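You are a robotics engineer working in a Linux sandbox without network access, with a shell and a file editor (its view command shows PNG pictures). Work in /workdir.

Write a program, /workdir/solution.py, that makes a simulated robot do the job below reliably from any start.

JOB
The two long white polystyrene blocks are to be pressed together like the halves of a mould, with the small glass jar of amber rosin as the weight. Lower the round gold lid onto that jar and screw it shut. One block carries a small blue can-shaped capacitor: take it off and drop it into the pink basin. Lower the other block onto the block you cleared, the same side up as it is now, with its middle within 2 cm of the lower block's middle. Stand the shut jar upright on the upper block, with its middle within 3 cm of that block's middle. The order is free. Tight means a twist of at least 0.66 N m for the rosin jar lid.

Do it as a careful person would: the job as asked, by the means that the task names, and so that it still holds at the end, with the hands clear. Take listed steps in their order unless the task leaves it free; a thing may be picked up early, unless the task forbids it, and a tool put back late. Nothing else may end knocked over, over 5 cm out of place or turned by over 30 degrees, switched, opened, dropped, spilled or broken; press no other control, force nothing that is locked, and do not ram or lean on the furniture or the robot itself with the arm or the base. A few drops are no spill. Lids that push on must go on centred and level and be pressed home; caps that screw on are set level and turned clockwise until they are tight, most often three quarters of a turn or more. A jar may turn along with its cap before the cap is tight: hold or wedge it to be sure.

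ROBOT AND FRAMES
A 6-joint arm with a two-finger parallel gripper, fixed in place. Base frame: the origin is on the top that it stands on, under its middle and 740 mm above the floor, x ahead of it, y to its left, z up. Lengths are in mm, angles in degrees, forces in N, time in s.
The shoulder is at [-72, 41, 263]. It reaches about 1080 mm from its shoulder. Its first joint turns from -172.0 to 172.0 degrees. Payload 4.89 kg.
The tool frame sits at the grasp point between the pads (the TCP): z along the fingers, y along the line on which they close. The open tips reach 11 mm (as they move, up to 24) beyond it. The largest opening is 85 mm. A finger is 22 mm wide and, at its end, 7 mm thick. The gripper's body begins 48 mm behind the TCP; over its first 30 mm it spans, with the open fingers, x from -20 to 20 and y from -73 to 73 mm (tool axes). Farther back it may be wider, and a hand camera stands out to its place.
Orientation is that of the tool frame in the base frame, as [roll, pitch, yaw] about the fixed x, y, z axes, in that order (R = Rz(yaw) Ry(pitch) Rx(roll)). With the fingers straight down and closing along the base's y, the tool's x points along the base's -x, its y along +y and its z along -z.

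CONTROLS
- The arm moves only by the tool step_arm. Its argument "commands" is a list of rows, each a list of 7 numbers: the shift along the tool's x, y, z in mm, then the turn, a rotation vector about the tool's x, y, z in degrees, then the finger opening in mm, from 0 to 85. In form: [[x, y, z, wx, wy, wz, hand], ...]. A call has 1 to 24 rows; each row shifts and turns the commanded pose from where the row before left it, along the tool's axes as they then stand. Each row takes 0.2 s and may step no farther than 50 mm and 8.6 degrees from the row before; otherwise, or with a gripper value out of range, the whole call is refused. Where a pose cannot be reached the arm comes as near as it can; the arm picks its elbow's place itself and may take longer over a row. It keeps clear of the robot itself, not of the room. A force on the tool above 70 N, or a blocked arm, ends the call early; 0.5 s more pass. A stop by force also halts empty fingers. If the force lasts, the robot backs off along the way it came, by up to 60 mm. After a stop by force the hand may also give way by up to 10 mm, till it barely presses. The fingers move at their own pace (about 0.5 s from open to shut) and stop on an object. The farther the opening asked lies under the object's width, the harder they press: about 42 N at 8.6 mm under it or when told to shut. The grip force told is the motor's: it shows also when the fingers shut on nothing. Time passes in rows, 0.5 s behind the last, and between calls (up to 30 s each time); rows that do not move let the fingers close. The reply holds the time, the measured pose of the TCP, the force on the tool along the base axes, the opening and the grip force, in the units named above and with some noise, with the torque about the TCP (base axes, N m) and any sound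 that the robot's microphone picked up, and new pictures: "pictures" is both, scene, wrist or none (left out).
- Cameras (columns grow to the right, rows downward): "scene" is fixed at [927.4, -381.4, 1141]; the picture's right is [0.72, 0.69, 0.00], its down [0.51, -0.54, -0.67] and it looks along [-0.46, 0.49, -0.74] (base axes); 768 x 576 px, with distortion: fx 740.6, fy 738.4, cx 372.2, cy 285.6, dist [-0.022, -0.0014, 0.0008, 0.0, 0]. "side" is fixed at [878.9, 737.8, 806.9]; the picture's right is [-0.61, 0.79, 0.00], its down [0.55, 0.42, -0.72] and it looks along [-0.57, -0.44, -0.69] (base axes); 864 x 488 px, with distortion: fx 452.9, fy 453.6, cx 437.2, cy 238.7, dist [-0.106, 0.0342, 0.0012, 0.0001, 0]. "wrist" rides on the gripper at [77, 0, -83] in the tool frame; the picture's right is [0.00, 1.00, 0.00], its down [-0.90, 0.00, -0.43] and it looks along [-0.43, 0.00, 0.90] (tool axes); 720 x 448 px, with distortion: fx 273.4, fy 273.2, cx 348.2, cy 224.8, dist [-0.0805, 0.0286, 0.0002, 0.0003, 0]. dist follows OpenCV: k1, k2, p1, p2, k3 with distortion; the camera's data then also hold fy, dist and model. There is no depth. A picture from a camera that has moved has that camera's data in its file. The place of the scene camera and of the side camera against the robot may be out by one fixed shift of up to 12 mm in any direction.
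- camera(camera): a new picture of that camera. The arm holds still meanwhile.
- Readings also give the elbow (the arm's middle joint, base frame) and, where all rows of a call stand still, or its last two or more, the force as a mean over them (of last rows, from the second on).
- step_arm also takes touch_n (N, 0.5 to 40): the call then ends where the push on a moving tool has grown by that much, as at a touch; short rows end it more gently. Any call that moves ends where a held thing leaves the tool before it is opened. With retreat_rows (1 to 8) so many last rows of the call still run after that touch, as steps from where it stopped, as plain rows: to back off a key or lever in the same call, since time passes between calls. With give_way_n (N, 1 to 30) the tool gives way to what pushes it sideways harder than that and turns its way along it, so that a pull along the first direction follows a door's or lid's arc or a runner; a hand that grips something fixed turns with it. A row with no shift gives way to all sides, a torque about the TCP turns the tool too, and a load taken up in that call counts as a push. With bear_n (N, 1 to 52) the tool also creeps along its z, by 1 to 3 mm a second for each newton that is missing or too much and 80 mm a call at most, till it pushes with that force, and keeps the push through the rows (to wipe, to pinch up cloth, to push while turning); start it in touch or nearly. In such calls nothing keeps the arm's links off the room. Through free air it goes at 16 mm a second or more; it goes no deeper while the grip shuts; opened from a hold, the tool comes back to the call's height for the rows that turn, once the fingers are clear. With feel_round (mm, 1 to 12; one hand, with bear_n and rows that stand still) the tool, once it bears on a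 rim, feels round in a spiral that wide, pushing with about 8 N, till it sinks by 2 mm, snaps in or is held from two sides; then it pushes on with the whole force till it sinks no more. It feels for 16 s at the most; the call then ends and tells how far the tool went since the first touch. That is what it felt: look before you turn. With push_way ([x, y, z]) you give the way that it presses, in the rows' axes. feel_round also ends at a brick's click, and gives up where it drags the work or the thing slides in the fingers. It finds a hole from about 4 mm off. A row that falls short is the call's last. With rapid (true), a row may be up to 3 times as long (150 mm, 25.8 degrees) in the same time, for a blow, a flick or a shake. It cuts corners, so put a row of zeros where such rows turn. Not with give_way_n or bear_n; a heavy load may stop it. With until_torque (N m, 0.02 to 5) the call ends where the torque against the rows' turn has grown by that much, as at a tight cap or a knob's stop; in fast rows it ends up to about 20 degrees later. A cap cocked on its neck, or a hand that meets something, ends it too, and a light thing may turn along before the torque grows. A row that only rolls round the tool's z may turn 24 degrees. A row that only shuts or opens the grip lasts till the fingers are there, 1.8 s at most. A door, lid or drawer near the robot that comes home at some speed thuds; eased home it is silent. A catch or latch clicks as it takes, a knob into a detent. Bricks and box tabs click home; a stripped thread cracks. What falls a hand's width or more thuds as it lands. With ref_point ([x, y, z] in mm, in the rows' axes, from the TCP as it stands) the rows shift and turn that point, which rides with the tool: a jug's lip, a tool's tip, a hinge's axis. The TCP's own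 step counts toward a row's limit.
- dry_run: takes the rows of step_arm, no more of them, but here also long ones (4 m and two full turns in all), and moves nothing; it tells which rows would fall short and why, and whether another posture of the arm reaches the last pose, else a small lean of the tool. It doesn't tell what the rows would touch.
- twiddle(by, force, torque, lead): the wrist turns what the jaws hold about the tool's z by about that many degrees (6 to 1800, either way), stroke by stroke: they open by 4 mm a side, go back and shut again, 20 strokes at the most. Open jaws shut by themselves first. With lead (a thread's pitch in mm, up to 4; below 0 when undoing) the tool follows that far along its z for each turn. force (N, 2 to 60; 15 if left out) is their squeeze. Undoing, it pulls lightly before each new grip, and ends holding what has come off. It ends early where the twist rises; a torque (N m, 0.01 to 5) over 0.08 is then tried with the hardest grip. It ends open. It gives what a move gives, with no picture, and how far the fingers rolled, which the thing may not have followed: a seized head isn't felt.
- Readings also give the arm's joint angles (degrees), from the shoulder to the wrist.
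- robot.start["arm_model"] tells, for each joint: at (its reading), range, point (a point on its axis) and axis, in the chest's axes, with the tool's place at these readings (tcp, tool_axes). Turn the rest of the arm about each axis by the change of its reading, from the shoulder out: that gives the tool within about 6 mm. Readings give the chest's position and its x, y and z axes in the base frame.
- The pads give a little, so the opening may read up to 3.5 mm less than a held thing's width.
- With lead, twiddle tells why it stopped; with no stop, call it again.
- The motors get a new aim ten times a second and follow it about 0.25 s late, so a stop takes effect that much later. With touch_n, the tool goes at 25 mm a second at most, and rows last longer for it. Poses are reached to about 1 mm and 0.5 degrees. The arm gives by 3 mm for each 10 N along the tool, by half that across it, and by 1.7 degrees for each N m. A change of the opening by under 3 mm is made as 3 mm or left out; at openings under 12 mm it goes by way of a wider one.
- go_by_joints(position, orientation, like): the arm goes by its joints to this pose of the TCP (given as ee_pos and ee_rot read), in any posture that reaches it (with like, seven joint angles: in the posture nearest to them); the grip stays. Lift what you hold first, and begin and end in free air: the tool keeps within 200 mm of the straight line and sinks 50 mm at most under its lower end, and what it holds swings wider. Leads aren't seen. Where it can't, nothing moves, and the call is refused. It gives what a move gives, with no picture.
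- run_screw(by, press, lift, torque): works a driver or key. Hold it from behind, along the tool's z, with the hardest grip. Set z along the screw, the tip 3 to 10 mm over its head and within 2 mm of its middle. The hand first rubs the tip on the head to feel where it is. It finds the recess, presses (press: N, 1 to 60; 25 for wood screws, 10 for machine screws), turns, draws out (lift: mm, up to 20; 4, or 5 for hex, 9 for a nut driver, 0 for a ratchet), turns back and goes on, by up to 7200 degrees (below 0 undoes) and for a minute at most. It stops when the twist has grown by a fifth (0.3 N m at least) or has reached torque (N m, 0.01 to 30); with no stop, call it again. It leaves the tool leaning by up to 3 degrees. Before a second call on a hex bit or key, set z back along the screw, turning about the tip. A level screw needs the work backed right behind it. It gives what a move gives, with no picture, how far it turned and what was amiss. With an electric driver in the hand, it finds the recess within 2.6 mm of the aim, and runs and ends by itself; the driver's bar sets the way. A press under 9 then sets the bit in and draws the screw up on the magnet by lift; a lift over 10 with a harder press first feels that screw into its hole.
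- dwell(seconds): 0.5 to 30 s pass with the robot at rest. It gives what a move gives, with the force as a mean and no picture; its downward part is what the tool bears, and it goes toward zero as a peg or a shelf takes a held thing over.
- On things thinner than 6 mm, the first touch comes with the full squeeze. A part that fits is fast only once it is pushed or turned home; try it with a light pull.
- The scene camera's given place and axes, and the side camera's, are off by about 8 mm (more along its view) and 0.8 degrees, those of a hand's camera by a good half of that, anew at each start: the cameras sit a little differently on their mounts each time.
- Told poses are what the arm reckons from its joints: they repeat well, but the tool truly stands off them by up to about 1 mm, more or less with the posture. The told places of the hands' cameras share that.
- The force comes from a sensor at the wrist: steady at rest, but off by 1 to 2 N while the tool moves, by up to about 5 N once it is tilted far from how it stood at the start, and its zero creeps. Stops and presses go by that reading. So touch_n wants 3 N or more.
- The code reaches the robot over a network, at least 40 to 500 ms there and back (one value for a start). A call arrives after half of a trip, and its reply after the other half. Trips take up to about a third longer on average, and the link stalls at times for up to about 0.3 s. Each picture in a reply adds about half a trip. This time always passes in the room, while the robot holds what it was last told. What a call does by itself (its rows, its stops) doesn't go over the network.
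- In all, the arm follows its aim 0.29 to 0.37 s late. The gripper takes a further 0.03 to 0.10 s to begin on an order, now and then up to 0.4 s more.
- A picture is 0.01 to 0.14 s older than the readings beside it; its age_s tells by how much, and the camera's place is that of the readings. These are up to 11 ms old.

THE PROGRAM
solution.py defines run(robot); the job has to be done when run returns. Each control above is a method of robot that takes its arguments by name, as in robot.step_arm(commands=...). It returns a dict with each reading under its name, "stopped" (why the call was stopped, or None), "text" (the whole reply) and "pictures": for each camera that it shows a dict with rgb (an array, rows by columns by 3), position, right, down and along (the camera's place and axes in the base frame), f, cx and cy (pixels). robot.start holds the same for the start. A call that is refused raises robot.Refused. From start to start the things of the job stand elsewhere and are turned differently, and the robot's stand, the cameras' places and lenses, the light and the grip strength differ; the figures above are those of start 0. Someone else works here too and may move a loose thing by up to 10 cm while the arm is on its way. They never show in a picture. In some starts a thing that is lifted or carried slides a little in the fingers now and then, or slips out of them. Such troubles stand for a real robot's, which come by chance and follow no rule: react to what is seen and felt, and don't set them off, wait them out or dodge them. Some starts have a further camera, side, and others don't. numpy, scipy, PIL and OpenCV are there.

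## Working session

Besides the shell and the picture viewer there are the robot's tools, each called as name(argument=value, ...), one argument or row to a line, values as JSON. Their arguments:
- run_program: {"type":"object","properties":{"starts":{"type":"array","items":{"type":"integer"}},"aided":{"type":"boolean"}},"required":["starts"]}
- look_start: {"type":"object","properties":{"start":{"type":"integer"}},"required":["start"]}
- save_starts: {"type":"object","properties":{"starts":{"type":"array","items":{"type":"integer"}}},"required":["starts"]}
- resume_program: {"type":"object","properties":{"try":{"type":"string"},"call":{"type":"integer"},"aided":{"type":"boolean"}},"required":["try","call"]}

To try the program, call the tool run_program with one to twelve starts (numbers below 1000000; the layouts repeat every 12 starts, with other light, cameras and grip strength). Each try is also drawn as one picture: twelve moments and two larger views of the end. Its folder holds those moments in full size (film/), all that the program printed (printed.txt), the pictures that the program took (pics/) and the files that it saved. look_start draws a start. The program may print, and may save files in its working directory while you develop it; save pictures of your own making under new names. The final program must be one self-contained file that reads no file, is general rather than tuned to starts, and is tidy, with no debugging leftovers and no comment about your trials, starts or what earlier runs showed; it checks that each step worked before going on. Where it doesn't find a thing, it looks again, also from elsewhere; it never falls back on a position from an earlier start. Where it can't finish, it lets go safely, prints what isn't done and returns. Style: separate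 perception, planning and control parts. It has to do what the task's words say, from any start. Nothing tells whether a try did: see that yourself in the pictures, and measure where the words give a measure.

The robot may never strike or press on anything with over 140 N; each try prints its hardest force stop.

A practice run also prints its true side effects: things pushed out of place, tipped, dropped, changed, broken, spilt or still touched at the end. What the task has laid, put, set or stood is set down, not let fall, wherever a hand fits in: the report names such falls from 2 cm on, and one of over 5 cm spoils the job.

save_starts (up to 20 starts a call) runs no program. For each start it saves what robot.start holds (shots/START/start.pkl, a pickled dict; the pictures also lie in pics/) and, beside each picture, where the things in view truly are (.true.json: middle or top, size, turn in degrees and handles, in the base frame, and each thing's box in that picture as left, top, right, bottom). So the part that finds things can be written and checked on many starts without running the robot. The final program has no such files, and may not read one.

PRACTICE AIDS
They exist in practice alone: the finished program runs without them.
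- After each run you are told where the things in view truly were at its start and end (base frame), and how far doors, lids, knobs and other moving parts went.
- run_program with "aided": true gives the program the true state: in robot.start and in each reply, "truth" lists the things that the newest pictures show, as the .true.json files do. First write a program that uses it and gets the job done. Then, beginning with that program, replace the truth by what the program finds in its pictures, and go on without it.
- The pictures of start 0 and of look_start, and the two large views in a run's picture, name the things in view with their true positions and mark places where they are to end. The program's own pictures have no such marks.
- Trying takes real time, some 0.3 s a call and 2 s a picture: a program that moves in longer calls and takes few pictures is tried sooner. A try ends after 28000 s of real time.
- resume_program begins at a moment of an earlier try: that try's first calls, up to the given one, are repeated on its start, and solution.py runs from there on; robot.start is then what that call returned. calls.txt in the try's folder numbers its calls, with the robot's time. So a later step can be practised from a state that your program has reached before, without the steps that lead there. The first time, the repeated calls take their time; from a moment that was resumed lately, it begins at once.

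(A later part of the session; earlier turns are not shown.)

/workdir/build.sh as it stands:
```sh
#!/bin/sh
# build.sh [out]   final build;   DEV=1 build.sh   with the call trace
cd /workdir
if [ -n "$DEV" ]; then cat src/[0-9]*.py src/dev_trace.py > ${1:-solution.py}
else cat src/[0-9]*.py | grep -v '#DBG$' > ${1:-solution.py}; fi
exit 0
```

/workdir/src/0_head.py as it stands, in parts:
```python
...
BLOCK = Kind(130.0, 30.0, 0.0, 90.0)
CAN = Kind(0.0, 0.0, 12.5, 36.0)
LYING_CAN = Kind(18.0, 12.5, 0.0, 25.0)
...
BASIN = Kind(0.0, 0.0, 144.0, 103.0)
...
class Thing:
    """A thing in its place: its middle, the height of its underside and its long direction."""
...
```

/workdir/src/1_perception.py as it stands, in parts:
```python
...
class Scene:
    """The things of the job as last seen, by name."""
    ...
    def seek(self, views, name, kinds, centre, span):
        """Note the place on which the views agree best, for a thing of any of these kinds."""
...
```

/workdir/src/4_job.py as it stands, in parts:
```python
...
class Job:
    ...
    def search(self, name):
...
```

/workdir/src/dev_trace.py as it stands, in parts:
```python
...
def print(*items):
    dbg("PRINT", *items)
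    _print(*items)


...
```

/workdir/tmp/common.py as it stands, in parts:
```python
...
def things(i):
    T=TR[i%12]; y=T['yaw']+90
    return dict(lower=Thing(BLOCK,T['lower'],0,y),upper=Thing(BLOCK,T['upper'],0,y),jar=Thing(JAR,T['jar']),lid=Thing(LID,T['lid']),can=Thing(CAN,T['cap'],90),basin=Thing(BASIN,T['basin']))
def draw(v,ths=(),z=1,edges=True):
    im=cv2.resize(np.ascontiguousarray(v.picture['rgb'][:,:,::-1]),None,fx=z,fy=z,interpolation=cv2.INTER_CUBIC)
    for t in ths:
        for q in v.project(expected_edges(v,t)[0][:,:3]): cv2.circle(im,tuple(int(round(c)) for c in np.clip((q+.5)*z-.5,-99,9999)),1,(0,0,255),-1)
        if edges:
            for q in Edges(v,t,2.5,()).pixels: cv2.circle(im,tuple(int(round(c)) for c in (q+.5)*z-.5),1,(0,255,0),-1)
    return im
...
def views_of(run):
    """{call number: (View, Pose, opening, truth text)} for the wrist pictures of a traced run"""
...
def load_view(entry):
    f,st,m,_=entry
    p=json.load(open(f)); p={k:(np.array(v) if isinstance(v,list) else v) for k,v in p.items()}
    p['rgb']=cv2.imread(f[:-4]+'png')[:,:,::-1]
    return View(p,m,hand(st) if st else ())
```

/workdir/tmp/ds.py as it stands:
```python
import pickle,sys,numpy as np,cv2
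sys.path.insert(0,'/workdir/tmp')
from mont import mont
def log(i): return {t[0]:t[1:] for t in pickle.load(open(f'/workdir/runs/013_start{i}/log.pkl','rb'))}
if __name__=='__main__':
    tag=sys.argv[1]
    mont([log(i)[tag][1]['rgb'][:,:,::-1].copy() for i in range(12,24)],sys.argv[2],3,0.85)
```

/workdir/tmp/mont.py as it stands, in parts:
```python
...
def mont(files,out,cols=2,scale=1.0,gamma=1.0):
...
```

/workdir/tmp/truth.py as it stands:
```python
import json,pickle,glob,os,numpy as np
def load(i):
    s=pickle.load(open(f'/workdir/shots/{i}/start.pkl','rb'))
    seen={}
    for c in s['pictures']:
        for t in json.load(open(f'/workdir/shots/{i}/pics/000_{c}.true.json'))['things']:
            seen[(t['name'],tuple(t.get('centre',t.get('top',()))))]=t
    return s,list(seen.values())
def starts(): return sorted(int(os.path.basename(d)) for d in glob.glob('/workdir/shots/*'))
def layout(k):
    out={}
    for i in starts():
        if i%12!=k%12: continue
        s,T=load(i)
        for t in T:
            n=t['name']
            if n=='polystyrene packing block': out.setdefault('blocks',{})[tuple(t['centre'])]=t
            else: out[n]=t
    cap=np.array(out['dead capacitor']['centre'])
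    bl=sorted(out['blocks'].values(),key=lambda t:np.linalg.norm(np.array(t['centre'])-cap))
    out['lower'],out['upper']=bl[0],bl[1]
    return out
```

run_program(
  starts=[157,166,168,170,171,172,173,174,175,176,177,179],
  aided=true,
)

```text
start 157: the program ran to its end; ended at 333 s after 199 calls; force stops 0; side effects: none; picture: runs/043_start157/film.png
truly, at the start (base frame, mm): rosin jar middle [197.0, 737.0, 21.0], turned 1.0 degrees; dead capacitor middle [0.0, 670.0, 108.0], turned -90.0 degrees; scrap basin middle [295.0, 410.0, 52.0], turned -90.0 degrees; polystyrene packing block middle [0.0, 410.0, 45.0], turned -90.0 degrees; polystyrene packing block middle [0.0, 670.0, 45.0], turned -90.0 degrees
truly, at the end (base frame, mm): rosin jar middle [0.0, 678.0, 200.0], turned -155.0 degrees; dead capacitor middle [67.0, 618.0, 13.0], turned 177.0 degrees; scrap basin middle [295.0, 410.0, 52.0], turned -90.0 degrees; polystyrene packing block middle [0.0, 678.0, 135.0], turned -88.0 degrees; polystyrene packing block middle [0.0, 677.0, 45.0], turned -87.0 degrees; rosin jar lid middle [0.0, 678.0, 219.0], turned 163.0 degrees; memory stick middle [165.0, 668.0, 35.0], turned -90.0 degrees; usb hub middle [165.0, 640.0, 9.0], turned -90.0 degrees
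truly, parts that move: up arrow key slides from 0 (shut) to 1 (open) mm: -0 at the start, -0 to -0 on the way, -0 at the end; slash key slides from 0 (shut) to 1 (open) mm: -0 at the start, -0 to -0 on the way, -0 at the end; close bracket key slides from 0 (shut) to 1 (open) mm: -0 at the start, -0 to -0 on the way, -0 at the end; enter key slides from 0 (shut) to 1 (open) mm: -0 at the start, -0 to -0 on the way, -0 at the end; equals key slides from 0 (shut) to 1 (open) mm: -0 at the start, -0 to -0 on the way, -0 at the end; lamp switch slides from 0 (shut) to 12 (open) mm: 12 at the start, 12 to 12 on the way, 12 at the end; forward arrow key slides from 0 (shut) to 1 (open) mm: -0 at the start, -0 to -0 on the way, -0 at the end; quote key slides from 0 (shut) to 1 (open) mm: -0 at the start, -0 to -0 on the way, -0 at the end
clear_block: a move was cut short (the held thing left the tool (INJECTED))
clear_block: there is no room to grip the capacitor
clear_block: there is no room to grip the capacitor
clear_block: there is no room to grip the capacitor
clear_block: there is no room to grip the capacitor
clear_block: there is no room to grip the capacitor
shut_jar: the jar has been moved to where it cannot be shut
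clear_block: there is no room to grip the capacitor
clear_block: there is no room to grip the capacitor
clear_block: there is no room to grip the capacitor
clear_block: there is no room to grip the capacitor
clear_block: there is no room to grip the capacitor
clear_block: there is no room to grip the capacitor
Not done: dropping the capacitor into the basin.

start 166: the program ran to its end; ended at 270 s after 141 calls; force stops 0; side effects: none; picture: runs/043_start166/film.png
truly, at the start (base frame, mm): rosin jar middle [113.0, 644.0, 21.0], turned 175.0 degrees; dead capacitor middle [0.0, 520.0, 108.0], turned -90.0 degrees; scrap basin middle [295.0, 260.0, 52.0], turned -90.0 degrees; polystyrene packing block middle [2.0, 435.0, 45.0], turned -90.0 degrees; polystyrene packing block middle [0.0, 520.0, 45.0], turned -90.0 degrees; memory stick middle [165.0, 518.0, 35.0], turned -90.0 degrees; usb hub middle [165.0, 490.0, 9.0], turned -90.0 degrees; black wire offcut middle [355.0, 339.0, 63.0]; hub cable middle [316.0, 386.0, 7.0]; old heat sink middle [259.0, 275.0, 13.0], turned -105.0 degrees; screen cable middle [362.0, 416.0, 7.0]; touch screen middle [341.0, 567.0, 25.0], turned -94.0 degrees; touch screen cable middle [379.0, 412.0, 11.0]; scrap circuit board middle [317.0, 282.0, 9.0], turned -65.0 degrees
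truly, at the end (base frame, mm): rosin jar middle [0.0, 521.0, 200.0], turned 67.0 degrees; dead capacitor middle [210.0, 435.0, 18.0], turned 129.0 degrees; scrap basin middle [295.0, 260.0, 52.0], turned -90.0 degrees; polystyrene packing block middle [0.0, 520.0, 135.0], turned -91.0 degrees; polystyrene packing block middle [0.0, 520.0, 45.0], turned -90.0 degrees; rosin jar lid middle [0.0, 521.0, 219.0], turned 168.0 degrees; memory stick middle [165.0, 518.0, 35.0], turned -90.0 degrees; usb hub middle [165.0, 490.0, 9.0], turned -90.0 degrees
truly, parts that move: battery charger switch slides from 0 (shut) to 12 (open) mm: 0 at the start, 0 to 0 on the way, 0 at the end; lamp switch slides from 0 (shut) to 12 (open) mm: 12 at the start, 12 to 12 on the way, 12 at the end; up arrow key slides from 0 (shut) to 1 (open) mm: -0 at the start, -0 to -0 on the way, -0 at the end; slash key slides from 0 (shut) to 1 (open) mm: -0 at the start, -0 to -0 on the way, -0 at the end; enter key slides from 0 (shut) to 1 (open) mm: -0 at the start, -0 to -0 on the way, -0 at the end; forward arrow key slides from 0 (shut) to 1 (open) mm: -0 at the start, -0 to -0 on the way, -0 at the end; quote key slides from 0 (shut) to 1 (open) mm: -0 at the start, -0 to -0 on the way, -0 at the end; close bracket key slides from 0 (shut) to 1 (open) mm: -0 at the start, -0 to -0 on the way, -0 at the end
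clear_block: a move was cut short (the held thing left the tool (INJECTED))
clear_block: there is no room to grip the capacitor
clear_block: there is no room to grip the capacitor
clear_block: there is no room to grip the capacitor
clear_block: there is no room to grip the capacitor
clear_block: there is no room to grip the capacitor
clear_block: there is no room to grip the capacitor
clear_block: there is no room to grip the capacitor
clear_block: there is no room to grip the capacitor
clear_block: there is no room to grip the capacitor
clear_block: there is no room to grip the capacitor
clear_block: there is no room to grip the capacitor
Not done: dropping the capacitor into the basin.

start 168: the program ran to its end; ended at 293 s after 157 calls; force stops 0; side effects: none; picture: runs/043_start168/film.png
truly, at the start (base frame, mm): rosin jar middle [448.0, 497.0, 21.0], turned -136.0 degrees; dead capacitor middle [403.0, 403.0, 108.0], turned -135.0 degrees; scrap basin middle [428.0, 11.0, 52.0], turned -135.0 degrees; polystyrene packing block middle [242.0, 264.0, 45.0], turned -135.0 degrees; polystyrene packing block middle [403.0, 403.0, 45.0], turned -135.0 degrees; memory stick middle [518.0, 285.0, 35.0], turned -135.0 degrees; usb hub middle [499.0, 265.0, 9.0], turned -135.0 degrees; black wire offcut middle [526.0, 24.0, 63.0]; hub cable middle [532.0, 85.0, 7.0]; touch screen middle [677.0, 195.0, 25.0], turned -139.0 degrees; screen cable middle [585.0, 74.0, 7.0]
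truly, at the end (base frame, mm): rosin jar middle [401.0, 403.0, 200.0], turned 71.0 degrees; dead capacitor middle [394.0, -5.0, 16.0], turned 4.0 degrees; scrap basin middle [428.0, 11.0, 52.0], turned -135.0 degrees; polystyrene packing block middle [402.0, 403.0, 135.0], turned -135.0 degrees; polystyrene packing block middle [403.0, 403.0, 45.0], turned -135.0 degrees; rosin jar lid middle [401.0, 403.0, 219.0], turned 69.0 degrees; memory stick middle [518.0, 285.0, 35.0], turned -135.0 degrees; usb hub middle [499.0, 265.0, 9.0], turned -135.0 degrees
truly, parts that move: slash key slides from 0 (shut) to 1 (open) mm: -0 at the start, -0 to -0 on the way, -0 at the end; enter key slides from 0 (shut) to 1 (open) mm: -0 at the start, -0 to -0 on the way, -0 at the end; close bracket key slides from 0 (shut) to 1 (open) mm: -0 at the start, -0 to -0 on the way, -0 at the end; quote key slides from 0 (shut) to 1 (open) mm: -0 at the start, -0 to -0 on the way, -0 at the end; back arrow key slides from 0 (shut) to 1 (open) mm: -0 at the start, -0 to -0 on the way, -0 at the end; equals key slides from 0 (shut) to 1 (open) mm: -0 at the start, -0 to -0 on the way, -0 at the end; open bracket key slides from 0 (shut) to 1 (open) mm: -0 at the start, -0 to -0 on the way, -0 at the end; semicolon key slides from 0 (shut) to 1 (open) mm: -0 at the start, -0 to -0 on the way, -0 at the end
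clear_block: a move was cut short (the held thing left the tool (INJECTED))
The job is done.

start 170: the program ran to its end; ended at 312 s after 165 calls; force stops 1, the hardest at 71 N; side effects: none; picture: runs/043_start170/film.png
truly, at the start (base frame, mm): rosin jar middle [960.0, 105.0, 21.0], turned -90.0 degrees; dead capacitor middle [770.0, 0.0, 108.0], turned 180.0 degrees; scrap basin middle [510.0, -295.0, 52.0], turned 180.0 degrees; polystyrene packing block middle [419.0, 35.0, 45.0], turned -180.0 degrees; polystyrene packing block middle [770.0, 0.0, 45.0], turned -180.0 degrees; old heat sink middle [525.0, -259.0, 13.0], turned 165.0 degrees; sponge middle [340.0, -165.0, 16.0]; black wire offcut middle [589.0, -355.0, 63.0]; scrap circuit board middle [532.0, -317.0, 9.0], turned -155.0 degrees; hub cable middle [636.0, -316.0, 7.0]; memory stick middle [768.0, -165.0, 35.0], turned 180.0 degrees; usb hub middle [740.0, -165.0, 9.0], turned 180.0 degrees; spliced wire with shrink sleeve middle [225.0, -172.0, 3.0], turned -166.0 degrees; screen cable middle [666.0, -362.0, 7.0]; relay board middle [240.0, -270.0, 10.0], turned -180.0 degrees; touch screen cable middle [662.0, -379.0, 11.0]
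truly, at the end (base frame, mm): rosin jar middle [771.0, 0.0, 200.0], turned 43.0 degrees; dead capacitor middle [478.0, -285.0, 22.0], turned 5.0 degrees; scrap basin middle [510.0, -295.0, 52.0], turned 180.0 degrees; polystyrene packing block middle [770.0, 1.0, 135.0], turned 180.0 degrees; polystyrene packing block middle [770.0, 0.0, 45.0], turned -180.0 degrees; rosin jar lid middle [771.0, 0.0, 219.0], turned 62.0 degrees; memory stick middle [768.0, -158.0, 35.0], turned -177.0 degrees; usb hub middle [740.0, -160.0, 9.0], turned -177.0 degrees
truly, parts that move: close bracket key slides from 0 (shut) to 1 (open) mm: -0 at the start, -0 to -0 on the way, -0 at the end; enter key slides from 0 (shut) to 1 (open) mm: -0 at the start, -0 to -0 on the way, -0 at the end; equals key slides from 0 (shut) to 1 (open) mm: -0 at the start, -0 to -0 on the way, -0 at the end; up arrow key slides from 0 (shut) to 1 (open) mm: -0 at the start, -0 to -0 on the way, -0 at the end; slash key slides from 0 (shut) to 1 (open) mm: -0 at the start, -0 to -0 on the way, -0 at the end; lamp switch slides from 0 (shut) to 12 (open) mm: 12 at the start, 12 to 12 on the way, 12 at the end; forward arrow key slides from 0 (shut) to 1 (open) mm: -0 at the start, -0 to -0 on the way, -0 at the end; quote key slides from 0 (shut) to 1 (open) mm: -0 at the start, -0 to -0 on the way, -0 at the end
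clear_block: a move was cut short (the held thing left the tool (INJECTED))
The job is done.

start 171: the program ran to its end; ended at 285 s after 156 calls; force stops 0; side effects: none; picture: runs/043_start171/film.png
truly, at the start (base frame, mm): rosin jar middle [421.0, 481.0, 21.0], turned -50.0 degrees; dead capacitor middle [368.0, 368.0, 108.0], turned -135.0 degrees; scrap basin middle [392.0, -24.0, 52.0], turned -135.0 degrees; polystyrene packing block middle [263.0, 287.0, 45.0], turned -135.0 degrees; polystyrene packing block middle [368.0, 368.0, 45.0], turned -135.0 degrees; touch screen middle [642.0, 160.0, 25.0], turned -139.0 degrees; memory stick middle [483.0, 250.0, 35.0], turned -135.0 degrees; black wire offcut middle [491.0, -11.0, 63.0]; screen cable middle [550.0, 38.0, 7.0]; touch screen cable middle [559.0, 23.0, 11.0]; usb hub middle [463.0, 230.0, 9.0], turned -135.0 degrees; hub cable middle [497.0, 49.0, 7.0]; key strip wire middle [730.0, 92.0, 3.0]; screen plug middle [663.0, -48.0, 30.0], turned -147.0 degrees; touch screen usb plug middle [636.0, -65.0, 34.0], turned -147.0 degrees; keyboard receiver plug middle [624.0, -86.0, 36.0], turned -147.0 degrees
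truly, at the end (base frame, mm): rosin jar middle [368.0, 367.0, 200.0], turned 143.0 degrees; dead capacitor middle [361.0, -30.0, 22.0], turned -14.0 degrees; scrap basin middle [392.0, -24.0, 52.0], turned -135.0 degrees; polystyrene packing block middle [368.0, 368.0, 135.0], turned -135.0 degrees; polystyrene packing block middle [368.0, 368.0, 45.0], turned -135.0 degrees; rosin jar lid middle [368.0, 367.0, 219.0], turned 65.0 degrees; memory stick middle [483.0, 250.0, 35.0], turned -135.0 degrees; usb hub middle [463.0, 230.0, 9.0], turned -135.0 degrees
truly, parts that move: enter key slides from 0 (shut) to 1 (open) mm: -0 at the start, -0 to -0 on the way, -0 at the end; up arrow key slides from 0 (shut) to 1 (open) mm: -0 at the start, -0 to -0 on the way, -0 at the end; slash key slides from 0 (shut) to 1 (open) mm: -0 at the start, -0 to -0 on the way, -0 at the end; close bracket key slides from 0 (shut) to 1 (open) mm: -0 at the start, -0 to -0 on the way, -0 at the end; equals key slides from 0 (shut) to 1 (open) mm: -0 at the start, -0 to -0 on the way, -0 at the end; forward arrow key slides from 0 (shut) to 1 (open) mm: -0 at the start, -0 to -0 on the way, -0 at the end; lamp switch slides from 0 (shut) to 12 (open) mm: 12 at the start, 12 to 12 on the way, 12 at the end; quote key slides from 0 (shut) to 1 (open) mm: -0 at the start, -0 to -0 on the way, -0 at the end
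clear_block: a move was cut short (the held thing left the tool (INJECTED))
clear_block: there is no room to grip the capacitor
clear_block: there is no room to grip the capacitor
clear_block: there is no room to grip the capacitor
clear_block: there is no room to grip the capacitor
clear_block: there is no room to grip the capacitor
The job is done.

start 172: the program ran to its end; ended at 288 s after 130 calls; force stops 0; side effects: none; picture: runs/043_start172/film.png
truly, at the start (base frame, mm): rosin jar middle [469.0, 533.0, 21.0], turned -53.0 degrees; dead capacitor middle [368.0, 368.0, 108.0], turned -135.0 degrees; scrap basin middle [392.0, -24.0, 52.0], turned -135.0 degrees; polystyrene packing block middle [276.0, 286.0, 45.0], turned -135.0 degrees; polystyrene packing block middle [368.0, 368.0, 45.0], turned -135.0 degrees; memory stick middle [483.0, 250.0, 35.0], turned -135.0 degrees; rosin jar lid middle [580.0, 509.0, 5.0], turned -135.0 degrees; usb hub middle [463.0, 230.0, 9.0], turned -135.0 degrees
truly, at the end (base frame, mm): rosin jar middle [367.0, 367.0, 200.0], turned 157.0 degrees; dead capacitor middle [360.0, -42.0, 22.0], turned 86.0 degrees; scrap basin middle [392.0, -24.0, 52.0], turned -135.0 degrees; polystyrene packing block middle [366.0, 367.0, 135.0], turned -136.0 degrees; polystyrene packing block middle [368.0, 368.0, 45.0], turned -135.0 degrees; rosin jar lid middle [367.0, 367.0, 219.0], turned 85.0 degrees; memory stick middle [483.0, 250.0, 35.0], turned -135.0 degrees; usb hub middle [463.0, 230.0, 9.0], turned -135.0 degrees
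truly, parts that move: up arrow key slides from 0 (shut) to 1 (open) mm: -0 at the start, -0 to -0 on the way, -0 at the end; slash key slides from 0 (shut) to 1 (open) mm: -0 at the start, -0 to -0 on the way, -0 at the end; close bracket key slides from 0 (shut) to 1 (open) mm: -0 at the start, -0 to -0 on the way, -0 at the end; enter key slides from 0 (shut) to 1 (open) mm: -0 at the start, -0 to -0 on the way, -0 at the end; equals key slides from 0 (shut) to 1 (open) mm: -0 at the start, -0 to -0 on the way, -0 at the end; lamp switch slides from 0 (shut) to 12 (open) mm: 12 at the start, 12 to 12 on the way, 12 at the end; forward arrow key slides from 0 (shut) to 1 (open) mm: -0 at the start, -0 to -0 on the way, -0 at the end; quote key slides from 0 (shut) to 1 (open) mm: -0 at the start, -0 to -0 on the way, -0 at the end
clear_block: a move was cut short (the held thing left the tool (INJECTED))
The job is done.

start 173: the program ran to its end; ended at 207 s after 120 calls; force stops 0; side effects: none; picture: runs/043_start173/film.png
truly, at the start (base frame, mm): rosin jar middle [786.0, 93.0, 21.0], turned 1.0 degrees; dead capacitor middle [670.0, 0.0, 108.0], turned 180.0 degrees; scrap basin middle [410.0, -295.0, 52.0], turned 180.0 degrees; polystyrene packing block middle [460.0, 4.0, 45.0], turned -180.0 degrees; polystyrene packing block middle [670.0, 0.0, 45.0], turned -180.0 degrees; memory stick middle [668.0, -165.0, 35.0], turned 180.0 degrees; usb hub middle [640.0, -165.0, 9.0], turned 180.0 degrees
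truly, at the end (base frame, mm): rosin jar middle [670.0, 0.0, 200.0], turned -171.0 degrees; dead capacitor middle [632.0, -131.0, 18.0], turned 139.0 degrees; scrap basin middle [410.0, -295.0, 52.0], turned 180.0 degrees; polystyrene packing block middle [671.0, 1.0, 135.0], turned -179.0 degrees; polystyrene packing block middle [672.0, 0.0, 45.0], turned -179.0 degrees; rosin jar lid middle [670.0, 0.0, 219.0], turned 17.0 degrees; memory stick middle [668.0, -165.0, 35.0], turned -180.0 degrees; usb hub middle [640.0, -165.0, 9.0], turned -180.0 degrees
truly, parts that move: enter key slides from 0 (shut) to 1 (open) mm: -0 at the start, -0 to -0 on the way, -0 at the end; up arrow key slides from 0 (shut) to 1 (open) mm: -0 at the start, -0 to -0 on the way, -0 at the end; slash key slides from 0 (shut) to 1 (open) mm: -0 at the start, -0 to -0 on the way, -0 at the end; close bracket key slides from 0 (shut) to 1 (open) mm: -0 at the start, -0 to -0 on the way, -0 at the end; equals key slides from 0 (shut) to 1 (open) mm: -0 at the start, -0 to -0 on the way, -0 at the end; forward arrow key slides from 0 (shut) to 1 (open) mm: -0 at the start, -0 to -0 on the way, -0 at the end; lamp switch slides from 0 (shut) to 12 (open) mm: 12 at the start, 12 to 12 on the way, 12 at the end; quote key slides from 0 (shut) to 1 (open) mm: -0 at the start, -0 to -0 on the way, -0 at the end
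clear_block: a move was cut short (the held thing left the tool (INJECTED))
clear_block: there is no room to grip the capacitor
clear_block: there is no room to grip the capacitor
clear_block: there is no room to grip the capacitor
clear_block: there is no room to grip the capacitor
clear_block: there is no room to grip the capacitor
clear_block: there is no room to grip the capacitor
clear_block: there is no room to grip the capacitor
clear_block: there is no room to grip the capacitor
clear_block: there is no room to grip the capacitor
clear_block: there is no room to grip the capacitor
clear_block: there is no room to grip the capacitor
Not done: dropping the capacitor into the basin.

start 174: the program ran to its end; ended at 206 s after 124 calls; force stops 0; side effects: none; picture: runs/043_start174/film.png
truly, at the start (base frame, mm): rosin jar middle [459.0, 583.0, 21.0], turned -142.0 degrees; dead capacitor middle [403.0, 403.0, 108.0], turned -135.0 degrees; scrap basin middle [428.0, 11.0, 52.0], turned -135.0 degrees; polystyrene packing block middle [271.0, 255.0, 45.0], turned -135.0 degrees; polystyrene packing block middle [403.0, 403.0, 45.0], turned -135.0 degrees; memory stick middle [518.0, 285.0, 35.0], turned -135.0 degrees; black wire offcut middle [526.0, 24.0, 63.0]; usb hub middle [499.0, 265.0, 9.0], turned -135.0 degrees; hub cable middle [532.0, 85.0, 7.0]; screen cable middle [585.0, 74.0, 7.0]; touch screen middle [677.0, 195.0, 25.0], turned -139.0 degrees; touch screen cable middle [594.0, 59.0, 11.0]; old heat sink middle [413.0, 47.0, 13.0], turned -150.0 degrees; scrap circuit board middle [459.0, 11.0, 9.0], turned -110.0 degrees; sound jack plug middle [641.0, -60.0, 40.0], turned -147.0 degrees; touch screen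 usb plug middle [672.0, -29.0, 34.0], turned -147.0 degrees
truly, at the end (base frame, mm): rosin jar middle [402.0, 404.0, 200.0], turned 120.0 degrees; dead capacitor middle [315.0, 282.0, 18.0], turned 172.0 degrees; scrap basin middle [428.0, 11.0, 52.0], turned -135.0 degrees; polystyrene packing block middle [403.0, 404.0, 135.0], turned -136.0 degrees; polystyrene packing block middle [403.0, 403.0, 45.0], turned -135.0 degrees; rosin jar lid middle [402.0, 404.0, 219.0], turned 142.0 degrees; memory stick middle [518.0, 285.0, 35.0], turned -135.0 degrees; usb hub middle [499.0, 265.0, 9.0], turned -135.0 degrees
truly, parts that move: up arrow key slides from 0 (shut) to 1 (open) mm: -0 at the start, -0 to -0 on the way, -0 at the end; slash key slides from 0 (shut) to 1 (open) mm: -0 at the start, -0 to -0 on the way, -0 at the end; close bracket key slides from 0 (shut) to 1 (open) mm: -0 at the start, -0 to -0 on the way, -0 at the end; enter key slides from 0 (shut) to 1 (open) mm: -0 at the start, -0 to -0 on the way, -0 at the end; equals key slides from 0 (shut) to 1 (open) mm: -0 at the start, -0 to -0 on the way, -0 at the end; lamp switch slides from 0 (shut) to 12 (open) mm: 12 at the start, 12 to 12 on the way, 12 at the end; forward arrow key slides from 0 (shut) to 1 (open) mm: -0 at the start, -0 to -0 on the way, -0 at the end; quote key slides from 0 (shut) to 1 (open) mm: -0 at the start, -0 to -0 on the way, -0 at the end
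clear_block: a move was cut short (the held thing left the tool (INJECTED))
clear_block: there is no room to grip the capacitor
clear_block: there is no room to grip the capacitor
clear_block: there is no room to grip the capacitor
clear_block: there is no room to grip the capacitor
clear_block: there is no room to grip the capacitor
clear_block: there is no room to grip the capacitor
clear_block: there is no room to grip the capacitor
clear_block: there is no room to grip the capacitor
clear_block: there is no room to grip the capacitor
clear_block: there is no room to grip the capacitor
clear_block: there is no room to grip the capacitor
Not done: dropping the capacitor into the basin.

start 175: the program ran to its end; ended at 322 s after 151 calls; force stops 0; side effects: none; picture: runs/043_start175/film.png
truly, at the start (base frame, mm): rosin jar middle [590.0, -715.0, 21.0], turned 136.0 degrees; dead capacitor middle [544.0, -544.0, 108.0], turned 135.0 degrees; scrap basin middle [152.0, -569.0, 52.0], turned 135.0 degrees; polystyrene packing block middle [301.0, -234.0, 45.0], turned 135.0 degrees; polystyrene packing block middle [544.0, -544.0, 45.0], turned 135.0 degrees
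truly, at the end (base frame, mm): rosin jar middle [545.0, -543.0, 200.0], turned 66.0 degrees; dead capacitor middle [139.0, -537.0, 17.0], turned 4.0 degrees; scrap basin middle [152.0, -569.0, 52.0], turned 135.0 degrees; polystyrene packing block middle [545.0, -544.0, 135.0], turned 134.0 degrees; polystyrene packing block middle [544.0, -544.0, 45.0], turned 135.0 degrees; rosin jar lid middle [545.0, -543.0, 219.0], turned 2.0 degrees; memory stick middle [426.0, -660.0, 35.0], turned 135.0 degrees; usb hub middle [407.0, -640.0, 9.0], turned 135.0 degrees
truly, parts that move: enter key slides from 0 (shut) to 1 (open) mm: -0 at the start, -0 to -0 on the way, -0 at the end; up arrow key slides from 0 (shut) to 1 (open) mm: -0 at the start, -0 to -0 on the way, -0 at the end; slash key slides from 0 (shut) to 1 (open) mm: -0 at the start, -0 to -0 on the way, -0 at the end; close bracket key slides from 0 (shut) to 1 (open) mm: -0 at the start, -0 to -0 on the way, -0 at the end; equals key slides from 0 (shut) to 1 (open) mm: -0 at the start, -0 to -0 on the way, -0 at the end; lamp switch slides from 0 (shut) to 12 (open) mm: 12 at the start, 12 to 12 on the way, 12 at the end; mute key slides from 0 (shut) to 1 (open) mm: -0 at the start, -0 to -0 on the way, -0 at the end; copy key slides from 0 (shut) to 1 (open) mm: -0 at the start, -0 to -0 on the way, -0 at the end
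clear_block: a move was cut short (the held thing left the tool (INJECTED))
clear_block: the fingers did not get round the capacitor
The job is done.

start 176: the program ran to its end; ended at 262 s after 145 calls; force stops 0; side effects: none; picture: runs/043_start176/film.png
truly, at the start (base frame, mm): rosin jar middle [563.0, 404.0, 21.0], turned -124.0 degrees; dead capacitor middle [368.0, 368.0, 108.0], turned -135.0 degrees; scrap basin middle [392.0, -24.0, 52.0], turned -135.0 degrees; polystyrene packing block middle [269.0, 301.0, 45.0], turned -135.0 degrees; polystyrene packing block middle [368.0, 368.0, 45.0], turned -135.0 degrees; memory stick middle [483.0, 250.0, 35.0], turned -135.0 degrees; usb hub middle [463.0, 230.0, 9.0], turned -135.0 degrees
truly, at the end (base frame, mm): rosin jar middle [368.0, 367.0, 200.0], turned 176.0 degrees; dead capacitor middle [360.0, -30.0, 22.0], turned -59.0 degrees; scrap basin middle [392.0, -24.0, 52.0], turned -135.0 degrees; polystyrene packing block middle [367.0, 368.0, 135.0], turned -135.0 degrees; polystyrene packing block middle [368.0, 368.0, 45.0], turned -135.0 degrees; rosin jar lid middle [368.0, 367.0, 219.0], turned 167.0 degrees; memory stick middle [483.0, 250.0, 35.0], turned -135.0 degrees; usb hub middle [463.0, 230.0, 9.0], turned -135.0 degrees
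truly, parts that move: enter key slides from 0 (shut) to 1 (open) mm: -0 at the start, -0 to -0 on the way, -0 at the end; up arrow key slides from 0 (shut) to 1 (open) mm: -0 at the start, -0 to -0 on the way, -0 at the end; slash key slides from 0 (shut) to 1 (open) mm: -0 at the start, -0 to -0 on the way, -0 at the end; close bracket key slides from 0 (shut) to 1 (open) mm: -0 at the start, -0 to -0 on the way, -0 at the end; equals key slides from 0 (shut) to 1 (open) mm: -0 at the start, -0 to -0 on the way, -0 at the end; forward arrow key slides from 0 (shut) to 1 (open) mm: -0 at the start, -0 to -0 on the way, -0 at the end; lamp switch slides from 0 (shut) to 12 (open) mm: 12 at the start, 12 to 12 on the way, 12 at the end; del key slides from 0 (shut) to 1 (open) mm: -0 at the start, -0 to -0 on the way, -0 at the end
clear_block: a move was cut short (the held thing left the tool (INJECTED))
clear_block: there is no room to grip the capacitor
clear_block: there is no room to grip the capacitor
clear_block: there is no room to grip the capacitor
clear_block: there is no room to grip the capacitor
clear_block: there is no room to grip the capacitor
The job is done.

start 177: the program ran to its end; ended at 230 s after 115 calls; force stops 0; side effects: none; picture: runs/043_start177/film.png
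truly, at the start (base frame, mm): rosin jar middle [813.0, 58.0, 21.0], turned 81.0 degrees; dead capacitor middle [570.0, 0.0, 108.0], turned 180.0 degrees; scrap basin middle [310.0, -295.0, 52.0], turned 180.0 degrees; polystyrene packing block middle [424.0, 7.0, 45.0], turned -180.0 degrees; polystyrene packing block middle [570.0, 0.0, 45.0], turned -180.0 degrees; black wire offcut middle [389.0, -355.0, 63.0]; old heat sink middle [325.0, -259.0, 13.0], turned 165.0 degrees; hub cable middle [436.0, -316.0, 7.0]; scrap circuit board middle [332.0, -317.0, 9.0], turned -155.0 degrees; memory stick middle [568.0, -165.0, 35.0], turned 180.0 degrees; screen cable middle [466.0, -362.0, 7.0]; touch screen cable middle [462.0, -379.0, 11.0]; usb hub middle [540.0, -165.0, 9.0], turned 180.0 degrees; sound jack plug middle [410.0, -496.0, 40.0], turned 168.0 degrees; screen power plug middle [399.0, -496.0, 28.0], turned 168.0 degrees; keyboard receiver plug middle [431.0, -502.0, 36.0], turned 168.0 degrees
truly, at the end (base frame, mm): rosin jar middle [572.0, 2.0, 200.0], turned 52.0 degrees; dead capacitor middle [443.0, -101.0, 18.0], turned 38.0 degrees; scrap basin middle [310.0, -295.0, 52.0], turned 180.0 degrees; polystyrene packing block middle [571.0, 0.0, 135.0], turned 180.0 degrees; polystyrene packing block middle [570.0, 0.0, 45.0], turned -180.0 degrees; rosin jar lid middle [572.0, 2.0, 219.0], turned -171.0 degrees; memory stick middle [568.0, -165.0, 35.0], turned 180.0 degrees; usb hub middle [540.0, -165.0, 9.0], turned 180.0 degrees
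truly, parts that move: enter key slides from 0 (shut) to 1 (open) mm: -0 at the start, -0 to -0 on the way, -0 at the end; up arrow key slides from 0 (shut) to 1 (open) mm: -0 at the start, -0 to -0 on the way, -0 at the end; slash key slides from 0 (shut) to 1 (open) mm: -0 at the start, -0 to -0 on the way, -0 at the end; close bracket key slides from 0 (shut) to 1 (open) mm: -0 at the start, -0 to -0 on the way, -0 at the end; equals key slides from 0 (shut) to 1 (open) mm: -0 at the start, -0 to -0 on the way, -0 at the end; forward arrow key slides from 0 (shut) to 1 (open) mm: -0 at the start, -0 to -0 on the way, -0 at the end; lamp switch slides from 0 (shut) to 12 (open) mm: 12 at the start, 12 to 12 on the way, 12 at the end; del key slides from 0 (shut) to 1 (open) mm: -0 at the start, -0 to -0 on the way, -0 at the end
clear_block: a move was cut short (the held thing left the tool (INJECTED))
clear_block: there is no room to grip the capacitor
clear_block: there is no room to grip the capacitor
clear_block: there is no room to grip the capacitor
clear_block: there is no room to grip the capacitor
clear_block: there is no room to grip the capacitor
clear_block: there is no room to grip the capacitor
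clear_block: there is no room to grip the capacitor
clear_block: there is no room to grip the capacitor
clear_block: there is no room to grip the capacitor
clear_block: there is no room to grip the capacitor
clear_block: there is no room to grip the capacitor
Not done: dropping the capacitor into the basin.

start 179: the program ran to its end; ended at 272 s after 159 calls; force stops 1, the hardest at 70 N; side effects: none; picture: runs/043_start179/film.png
truly, at the start (base frame, mm): rosin jar middle [791.0, -95.0, 21.0], turned -179.0 degrees; dead capacitor middle [670.0, 0.0, 108.0], turned 180.0 degrees; scrap basin middle [410.0, -295.0, 52.0], turned 180.0 degrees; polystyrene packing block middle [466.0, 27.0, 45.0], turned 180.0 degrees; polystyrene packing block middle [670.0, 0.0, 45.0], turned 180.0 degrees; memory stick middle [668.0, -165.0, 35.0], turned 180.0 degrees; usb hub middle [640.0, -165.0, 9.0], turned 180.0 degrees
truly, at the end (base frame, mm): rosin jar middle [670.0, -1.0, 200.0], turned -165.0 degrees; dead capacitor middle [376.0, -286.0, 22.0], turned -33.0 degrees; scrap basin middle [410.0, -295.0, 52.0], turned 180.0 degrees; polystyrene packing block middle [670.0, -1.0, 135.0], turned 179.0 degrees; polystyrene packing block middle [670.0, 0.0, 45.0], turned 180.0 degrees; rosin jar lid middle [670.0, -1.0, 219.0], turned -164.0 degrees; memory stick middle [668.0, -165.0, 35.0], turned 180.0 degrees; usb hub middle [640.0, -165.0, 9.0], turned 180.0 degrees
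truly, parts that move: up arrow key slides from 0 (shut) to 1 (open) mm: -0 at the start, -0 to -0 on the way, -0 at the end; slash key slides from 0 (shut) to 1 (open) mm: -0 at the start, -0 to -0 on the way, -0 at the end; close bracket key slides from 0 (shut) to 1 (open) mm: -0 at the start, -0 to -0 on the way, -0 at the end; enter key slides from 0 (shut) to 1 (open) mm: -0 at the start, -0 to -0 on the way, -0 at the end; equals key slides from 0 (shut) to 1 (open) mm: -0 at the start, -0 to -0 on the way, -0 at the end; lamp switch slides from 0 (shut) to 12 (open) mm: 12 at the start, 12 to 12 on the way, 12 at the end; forward arrow key slides from 0 (shut) to 1 (open) mm: -0 at the start, -0 to -0 on the way, -0 at the end; quote key slides from 0 (shut) to 1 (open) mm: -0 at the start, -0 to -0 on the way, -0 at the end
clear_block: a move was cut short (the held thing left the tool (INJECTED))
The job is done.
```

```bash
cd /workdir; for s in 174 177 166; do grep -n "PRINT\|FAULT\|clear_block.*wrist\|clear_block.*scene" runs/043_start$s/trace.txt | cut -c1-150 | head -14; echo; done; sed -n '/FAULT/,+12p' runs/043_start174/trace.txt | cut -c1-200
```

```text
29: 28 cpu 0.0 clear_block>look_into_basin>examine>view: wrist rosin jar [459.0, 583.0, 21.0] y-142.0 t0; dead capa [403.0, 403.0, 108.0] y-135.0 t0; 
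31: 30 cpu 0.0 clear_block>take>examine>view: wrist rosin jar [459.0, 583.0, 21.0] y-142.0 t0; dead capa [403.0, 403.0, 108.0] y-135.0 t0; scrap bas [
35:#   FAULT ['capacitor', 'move', 5]
37:#   PRINT clear_block: a move was cut short (the held thing left the tool (INJECTED))
41: 38 cpu 0.0 clear_block>look_into_basin>examine>view: wrist rosin jar [459.0, 583.0, 21.0] y-142.0 t0; dead capa [315.0, 282.0, 18.0] y172.0 t0; sc
43: 40 cpu 0.0 clear_block>take>examine>search>view: wrist rosin jar [459.0, 583.0, 21.0] y-142.0 t0; dead capa [315.0, 282.0, 18.0] y172.0 t0; scrap 
44:#   PRINT clear_block: there is no room to grip the capacitor
46: 42 cpu 0.0 clear_block>look_into_basin>examine>view: wrist rosin jar [459.0, 583.0, 21.0] y-142.0 t0; dead capa [315.0, 282.0, 18.0] y172.0 t0; sc
47:#   PRINT clear_block: there is no room to grip the capacitor
49: 44 cpu 0.0 clear_block>look_into_basin>examine>view: wrist rosin jar [459.0, 583.0, 21.0] y-142.0 t0; dead capa [315.0, 282.0, 18.0] y172.0 t0; sc
50:#   PRINT clear_block: there is no room to grip the capacitor
52: 46 cpu 0.0 clear_block>look_into_basin>examine>view: wrist rosin jar [459.0, 583.0, 21.0] y-142.0 t0; dead capa [315.0, 282.0, 18.0] y172.0 t0; sc
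53:#   PRINT clear_block: there is no room to grip the capacitor
55: 48 cpu 0.0 clear_block>look_into_basin>examine>view: wrist rosin jar [459.0, 583.0, 21.0] y-142.0 t0; dead capa [315.0, 282.0, 18.0] y172.0 t0; sc

24: 23 cpu 0.0 clear_block>look_into_basin>examine>view: wrist rosin jar [813.0, 58.0, 21.0] y81.0 t0; dead capa [570.0, 0.0, 108.0] y180.0 t0; scrap 
26: 25 cpu 0.0 clear_block>take>examine>view: wrist rosin jar [813.0, 58.0, 21.0] y81.0 t0; dead capa [570.0, 0.0, 108.0] y180.0 t0; scrap bas [310.0,
30:#   FAULT ['capacitor', 'move', 6]
32:#   PRINT clear_block: a move was cut short (the held thing left the tool (INJECTED))
36: 33 cpu 0.0 clear_block>look_into_basin>examine>view: wrist rosin jar [813.0, 58.0, 21.0] y81.0 t0; dead capa [443.0, -101.0, 18.0] y38.0 t180; scr
38: 35 cpu 0.0 clear_block>take>examine>search>view: wrist rosin jar [813.0, 58.0, 21.0] y81.0 t0; dead capa [443.0, -101.0, 18.0] y38.0 t180; scrap b
39:#   PRINT clear_block: there is no room to grip the capacitor
41: 37 cpu 0.0 clear_block>look_into_basin>examine>view: wrist rosin jar [813.0, 58.0, 21.0] y81.0 t0; dead capa [443.0, -101.0, 18.0] y38.0 t180; scr
42:#   PRINT clear_block: there is no room to grip the capacitor
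44: 39 cpu 0.0 clear_block>look_into_basin>examine>view: wrist rosin jar [813.0, 58.0, 21.0] y81.0 t0; dead capa [443.0, -101.0, 18.0] y38.0 t180; scr
45:#   PRINT clear_block: there is no room to grip the capacitor
47: 41 cpu 0.0 clear_block>look_into_basin>examine>view: wrist rosin jar [813.0, 58.0, 21.0] y81.0 t0; dead capa [443.0, -101.0, 18.0] y38.0 t180; scr
48:#   PRINT clear_block: there is no room to grip the capacitor
50: 43 cpu 0.0 clear_block>look_into_basin>examine>view: wrist rosin jar [813.0, 58.0, 21.0] y81.0 t0; dead capa [443.0, -101.0, 18.0] y38.0 t180; scr

33: 32 cpu 0.0 clear_block>look_into_basin>examine>view: wrist rosin jar [113.0, 644.0, 21.0] y175.0 t0; dead capa [0.0, 520.0, 108.0] y-90.0 t0; scra
35: 34 cpu 0.0 clear_block>take>examine>view: wrist rosin jar [113.0, 644.0, 21.0] y175.0 t0; dead capa [0.0, 520.0, 108.0] y-90.0 t0; scrap bas [295.
39:#   FAULT ['capacitor', 'move', 6]
41:#   PRINT clear_block: a move was cut short (the held thing left the tool (INJECTED))
45: 42 cpu 0.0 clear_block>look_into_basin>examine>view: wrist rosin jar [113.0, 644.0, 21.0] y175.0 t0; dead capa [210.0, 435.0, 18.0] y129.0 t180; s
47: 44 cpu 0.0 clear_block>take>examine>search>view: wrist rosin jar [113.0, 644.0, 21.0] y175.0 t0; dead capa [210.0, 435.0, 18.0] y129.0 t180; scrap
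48:#   PRINT clear_block: there is no room to grip the capacitor
50: 46 cpu 0.0 clear_block>look_into_basin>examine>view: wrist rosin jar [113.0, 644.0, 21.0] y175.0 t0; dead capa [210.0, 435.0, 18.0] y129.0 t180; s
51:#   PRINT clear_block: there is no room to grip the capacitor
53: 48 cpu 0.0 clear_block>look_into_basin>examine>view: wrist rosin jar [113.0, 644.0, 21.0] y175.0 t0; dead capa [210.0, 435.0, 18.0] y129.0 t180; s
54:#   PRINT clear_block: there is no room to grip the capacitor
56: 50 cpu 0.0 clear_block>look_into_basin>examine>view: wrist rosin jar [113.0, 644.0, 21.0] y175.0 t0; dead capa [210.0, 435.0, 18.0] y129.0 t180; s
57:#   PRINT clear_block: there is no room to grip the capacitor
59: 52 cpu 0.0 clear_block>look_into_basin>examine>view: wrist rosin jar [113.0, 644.0, 21.0] y175.0 t0; dead capa [210.0, 435.0, 18.0] y129.0 t180; s

#   FAULT ['capacitor', 'move', 5]
 34 cpu 0.1 clear_block>drop_into_basin>travel>move: t=57.1 n=8  p=[447.8, 299.5, 162.9] r=[180.0, -0.1, -179.2] F=[0.3, 0.3, 0.1] Tz=0.01 o=85.1/0.3 the held thing left the tool (INJECTED) SOUND thud
#   PRINT clear_block: a move was cut short (the held thing left the tool (INJECTED))
 35 cpu 0.0 free_hand>rest: t=58.9 n=3  p=[447.8, 299.5, 162.8] r=[180.0, -0.1, -179.1] F=[0.6, 0.3, 0.0] Tz=0.0 o=16.5/0.0 
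 36 cpu 0.0 free_hand>move: t=60.2 n=3  p=[446.6, 299.3, 270.4] r=[180.0, 0.0, -179.1] F=[0.6, 0.4, -0.6] Tz=-0.02 o=16.5/0.1 
 37 cpu 0.1 clear_block>look_into_basin>examine>travel>move: t=63.2 n=11  p=[428.2, -13.0, 299.9] r=[179.8, -0.1, 93.7] F=[0.9, -0.2, -0.5] Tz=0.01 o=85.1/0.1 
 38 cpu 0.0 clear_block>look_into_basin>examine>view: wrist rosin jar [459.0, 583.0, 21.0] y-142.0 t0; dead capa [315.0, 282.0, 18.0] y172.0 t0; scrap bas [428.0, 11.0, 52.0] y-135.0 t0; polystyre [25
 39 cpu 0.1 clear_block>take>examine>search>travel>move: t=67.0 n=14  p=[449.0, 299.4, 279.5] r=[-179.9, 0.0, -158.2] F=[0.3, 0.4, 0.1] Tz=0.01 o=85.1/0.1 
 40 cpu 0.0 clear_block>take>examine>search>view: wrist rosin jar [459.0, 583.0, 21.0] y-142.0 t0; dead capa [315.0, 282.0, 18.0] y172.0 t0; scrap bas [428.0, 11.0, 52.0] y-135.0 t0; polystyre [254.0,
#   PRINT clear_block: there is no room to grip the capacitor
 41 cpu 1.6 clear_block>look_into_basin>examine>travel>move: t=72.3 n=14  p=[427.9, -13.7, 300.7] r=[-179.9, 0.2, 93.5] F=[0.7, -0.1, 0.2] Tz=0.0 o=85.1/0.0 
 42 cpu 0.0 clear_block>look_into_basin>examine>view: wrist rosin jar [459.0, 583.0, 21.0] y-142.0 t0; dead capa [315.0, 282.0, 18.0] y172.0 t0; scrap bas [428.0, 11.0, 52.0] y-135.0 t0; polystyre [25
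#   PRINT clear_block: there is no room to grip the capacitor
```

```bash
cd /workdir/tmp; cat > e1.py <<'E'
from common import *
ims=[]
for run,k in (('043_start174',40),('043_start177',35),('043_start166',44),('043_start157',None)):
    V=views_of(run)
    if k is None: k=[int(l.split()[0]) for l in open(f'/workdir/runs/{run}/trace.txt') if 'search>view' in l and 'clear_block' in l][0]
    v=load_view(V[k]); T=V[k][3]
    S=Scene()
    for i,(c,y) in enumerate(re.findall(r'polystyre (\[.*?\]) y(\S+)',T)):
        S.things['b%d'%i]=Thing(BLOCK,np.array(eval(c)[:2]),0,float(y)+90)
    S.things['basin']=Thing(BASIN,np.array(eval(re.search(r'scrap bas (\[.*?\])',T)[1])[:2]))
    S.seek([v],'capacitor',[CAN,LYING_CAN],np.array(V[k][1]['ee_pos'][:2]),400)
    print(run,re.search(r'dead capa.*?;',T)[0],S.things.get('capacitor'))
    ims.append(draw(v,[S.things['capacitor']],edges=False))
mont(ims,'/workdir/tmp/m.png',2)
E
python e1.py
```

```text
043_start174 dead capa [315.0, 282.0, 18.0] y172.0 t0; Thing(kind=Kind(half_length=18.0, half_width=12.5, radius=0.0, height=25.0), xy=array([+412.7,  +52.8]), z=0.0, yaw=np.float64(31.795615432206613))
043_start177 dead capa [443.0, -101.0, 18.0] y38.0 t180; Thing(kind=Kind(half_length=0.0, half_width=0.0, radius=12.5, height=36.0), xy=array([+444.2, -101.3]), z=0.0, yaw=np.float64(0.00037768057628335586))
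043_start166 dead capa [210.0, 435.0, 18.0] y129.0 t180; Thing(kind=Kind(half_length=18.0, half_width=12.5, radius=0.0, height=25.0), xy=array([+255.7, +278.5]), z=0.0, yaw=np.float64(76.02684117044713))
043_start157 dead capa [67.0, 618.0, 13.0] y177.0 t90; Thing(kind=Kind(half_length=18.0, half_width=12.5, radius=0.0, height=25.0), xy=array([ +67.3, +620.3]), z=0.0, yaw=np.float64(88.0049840005141))
```

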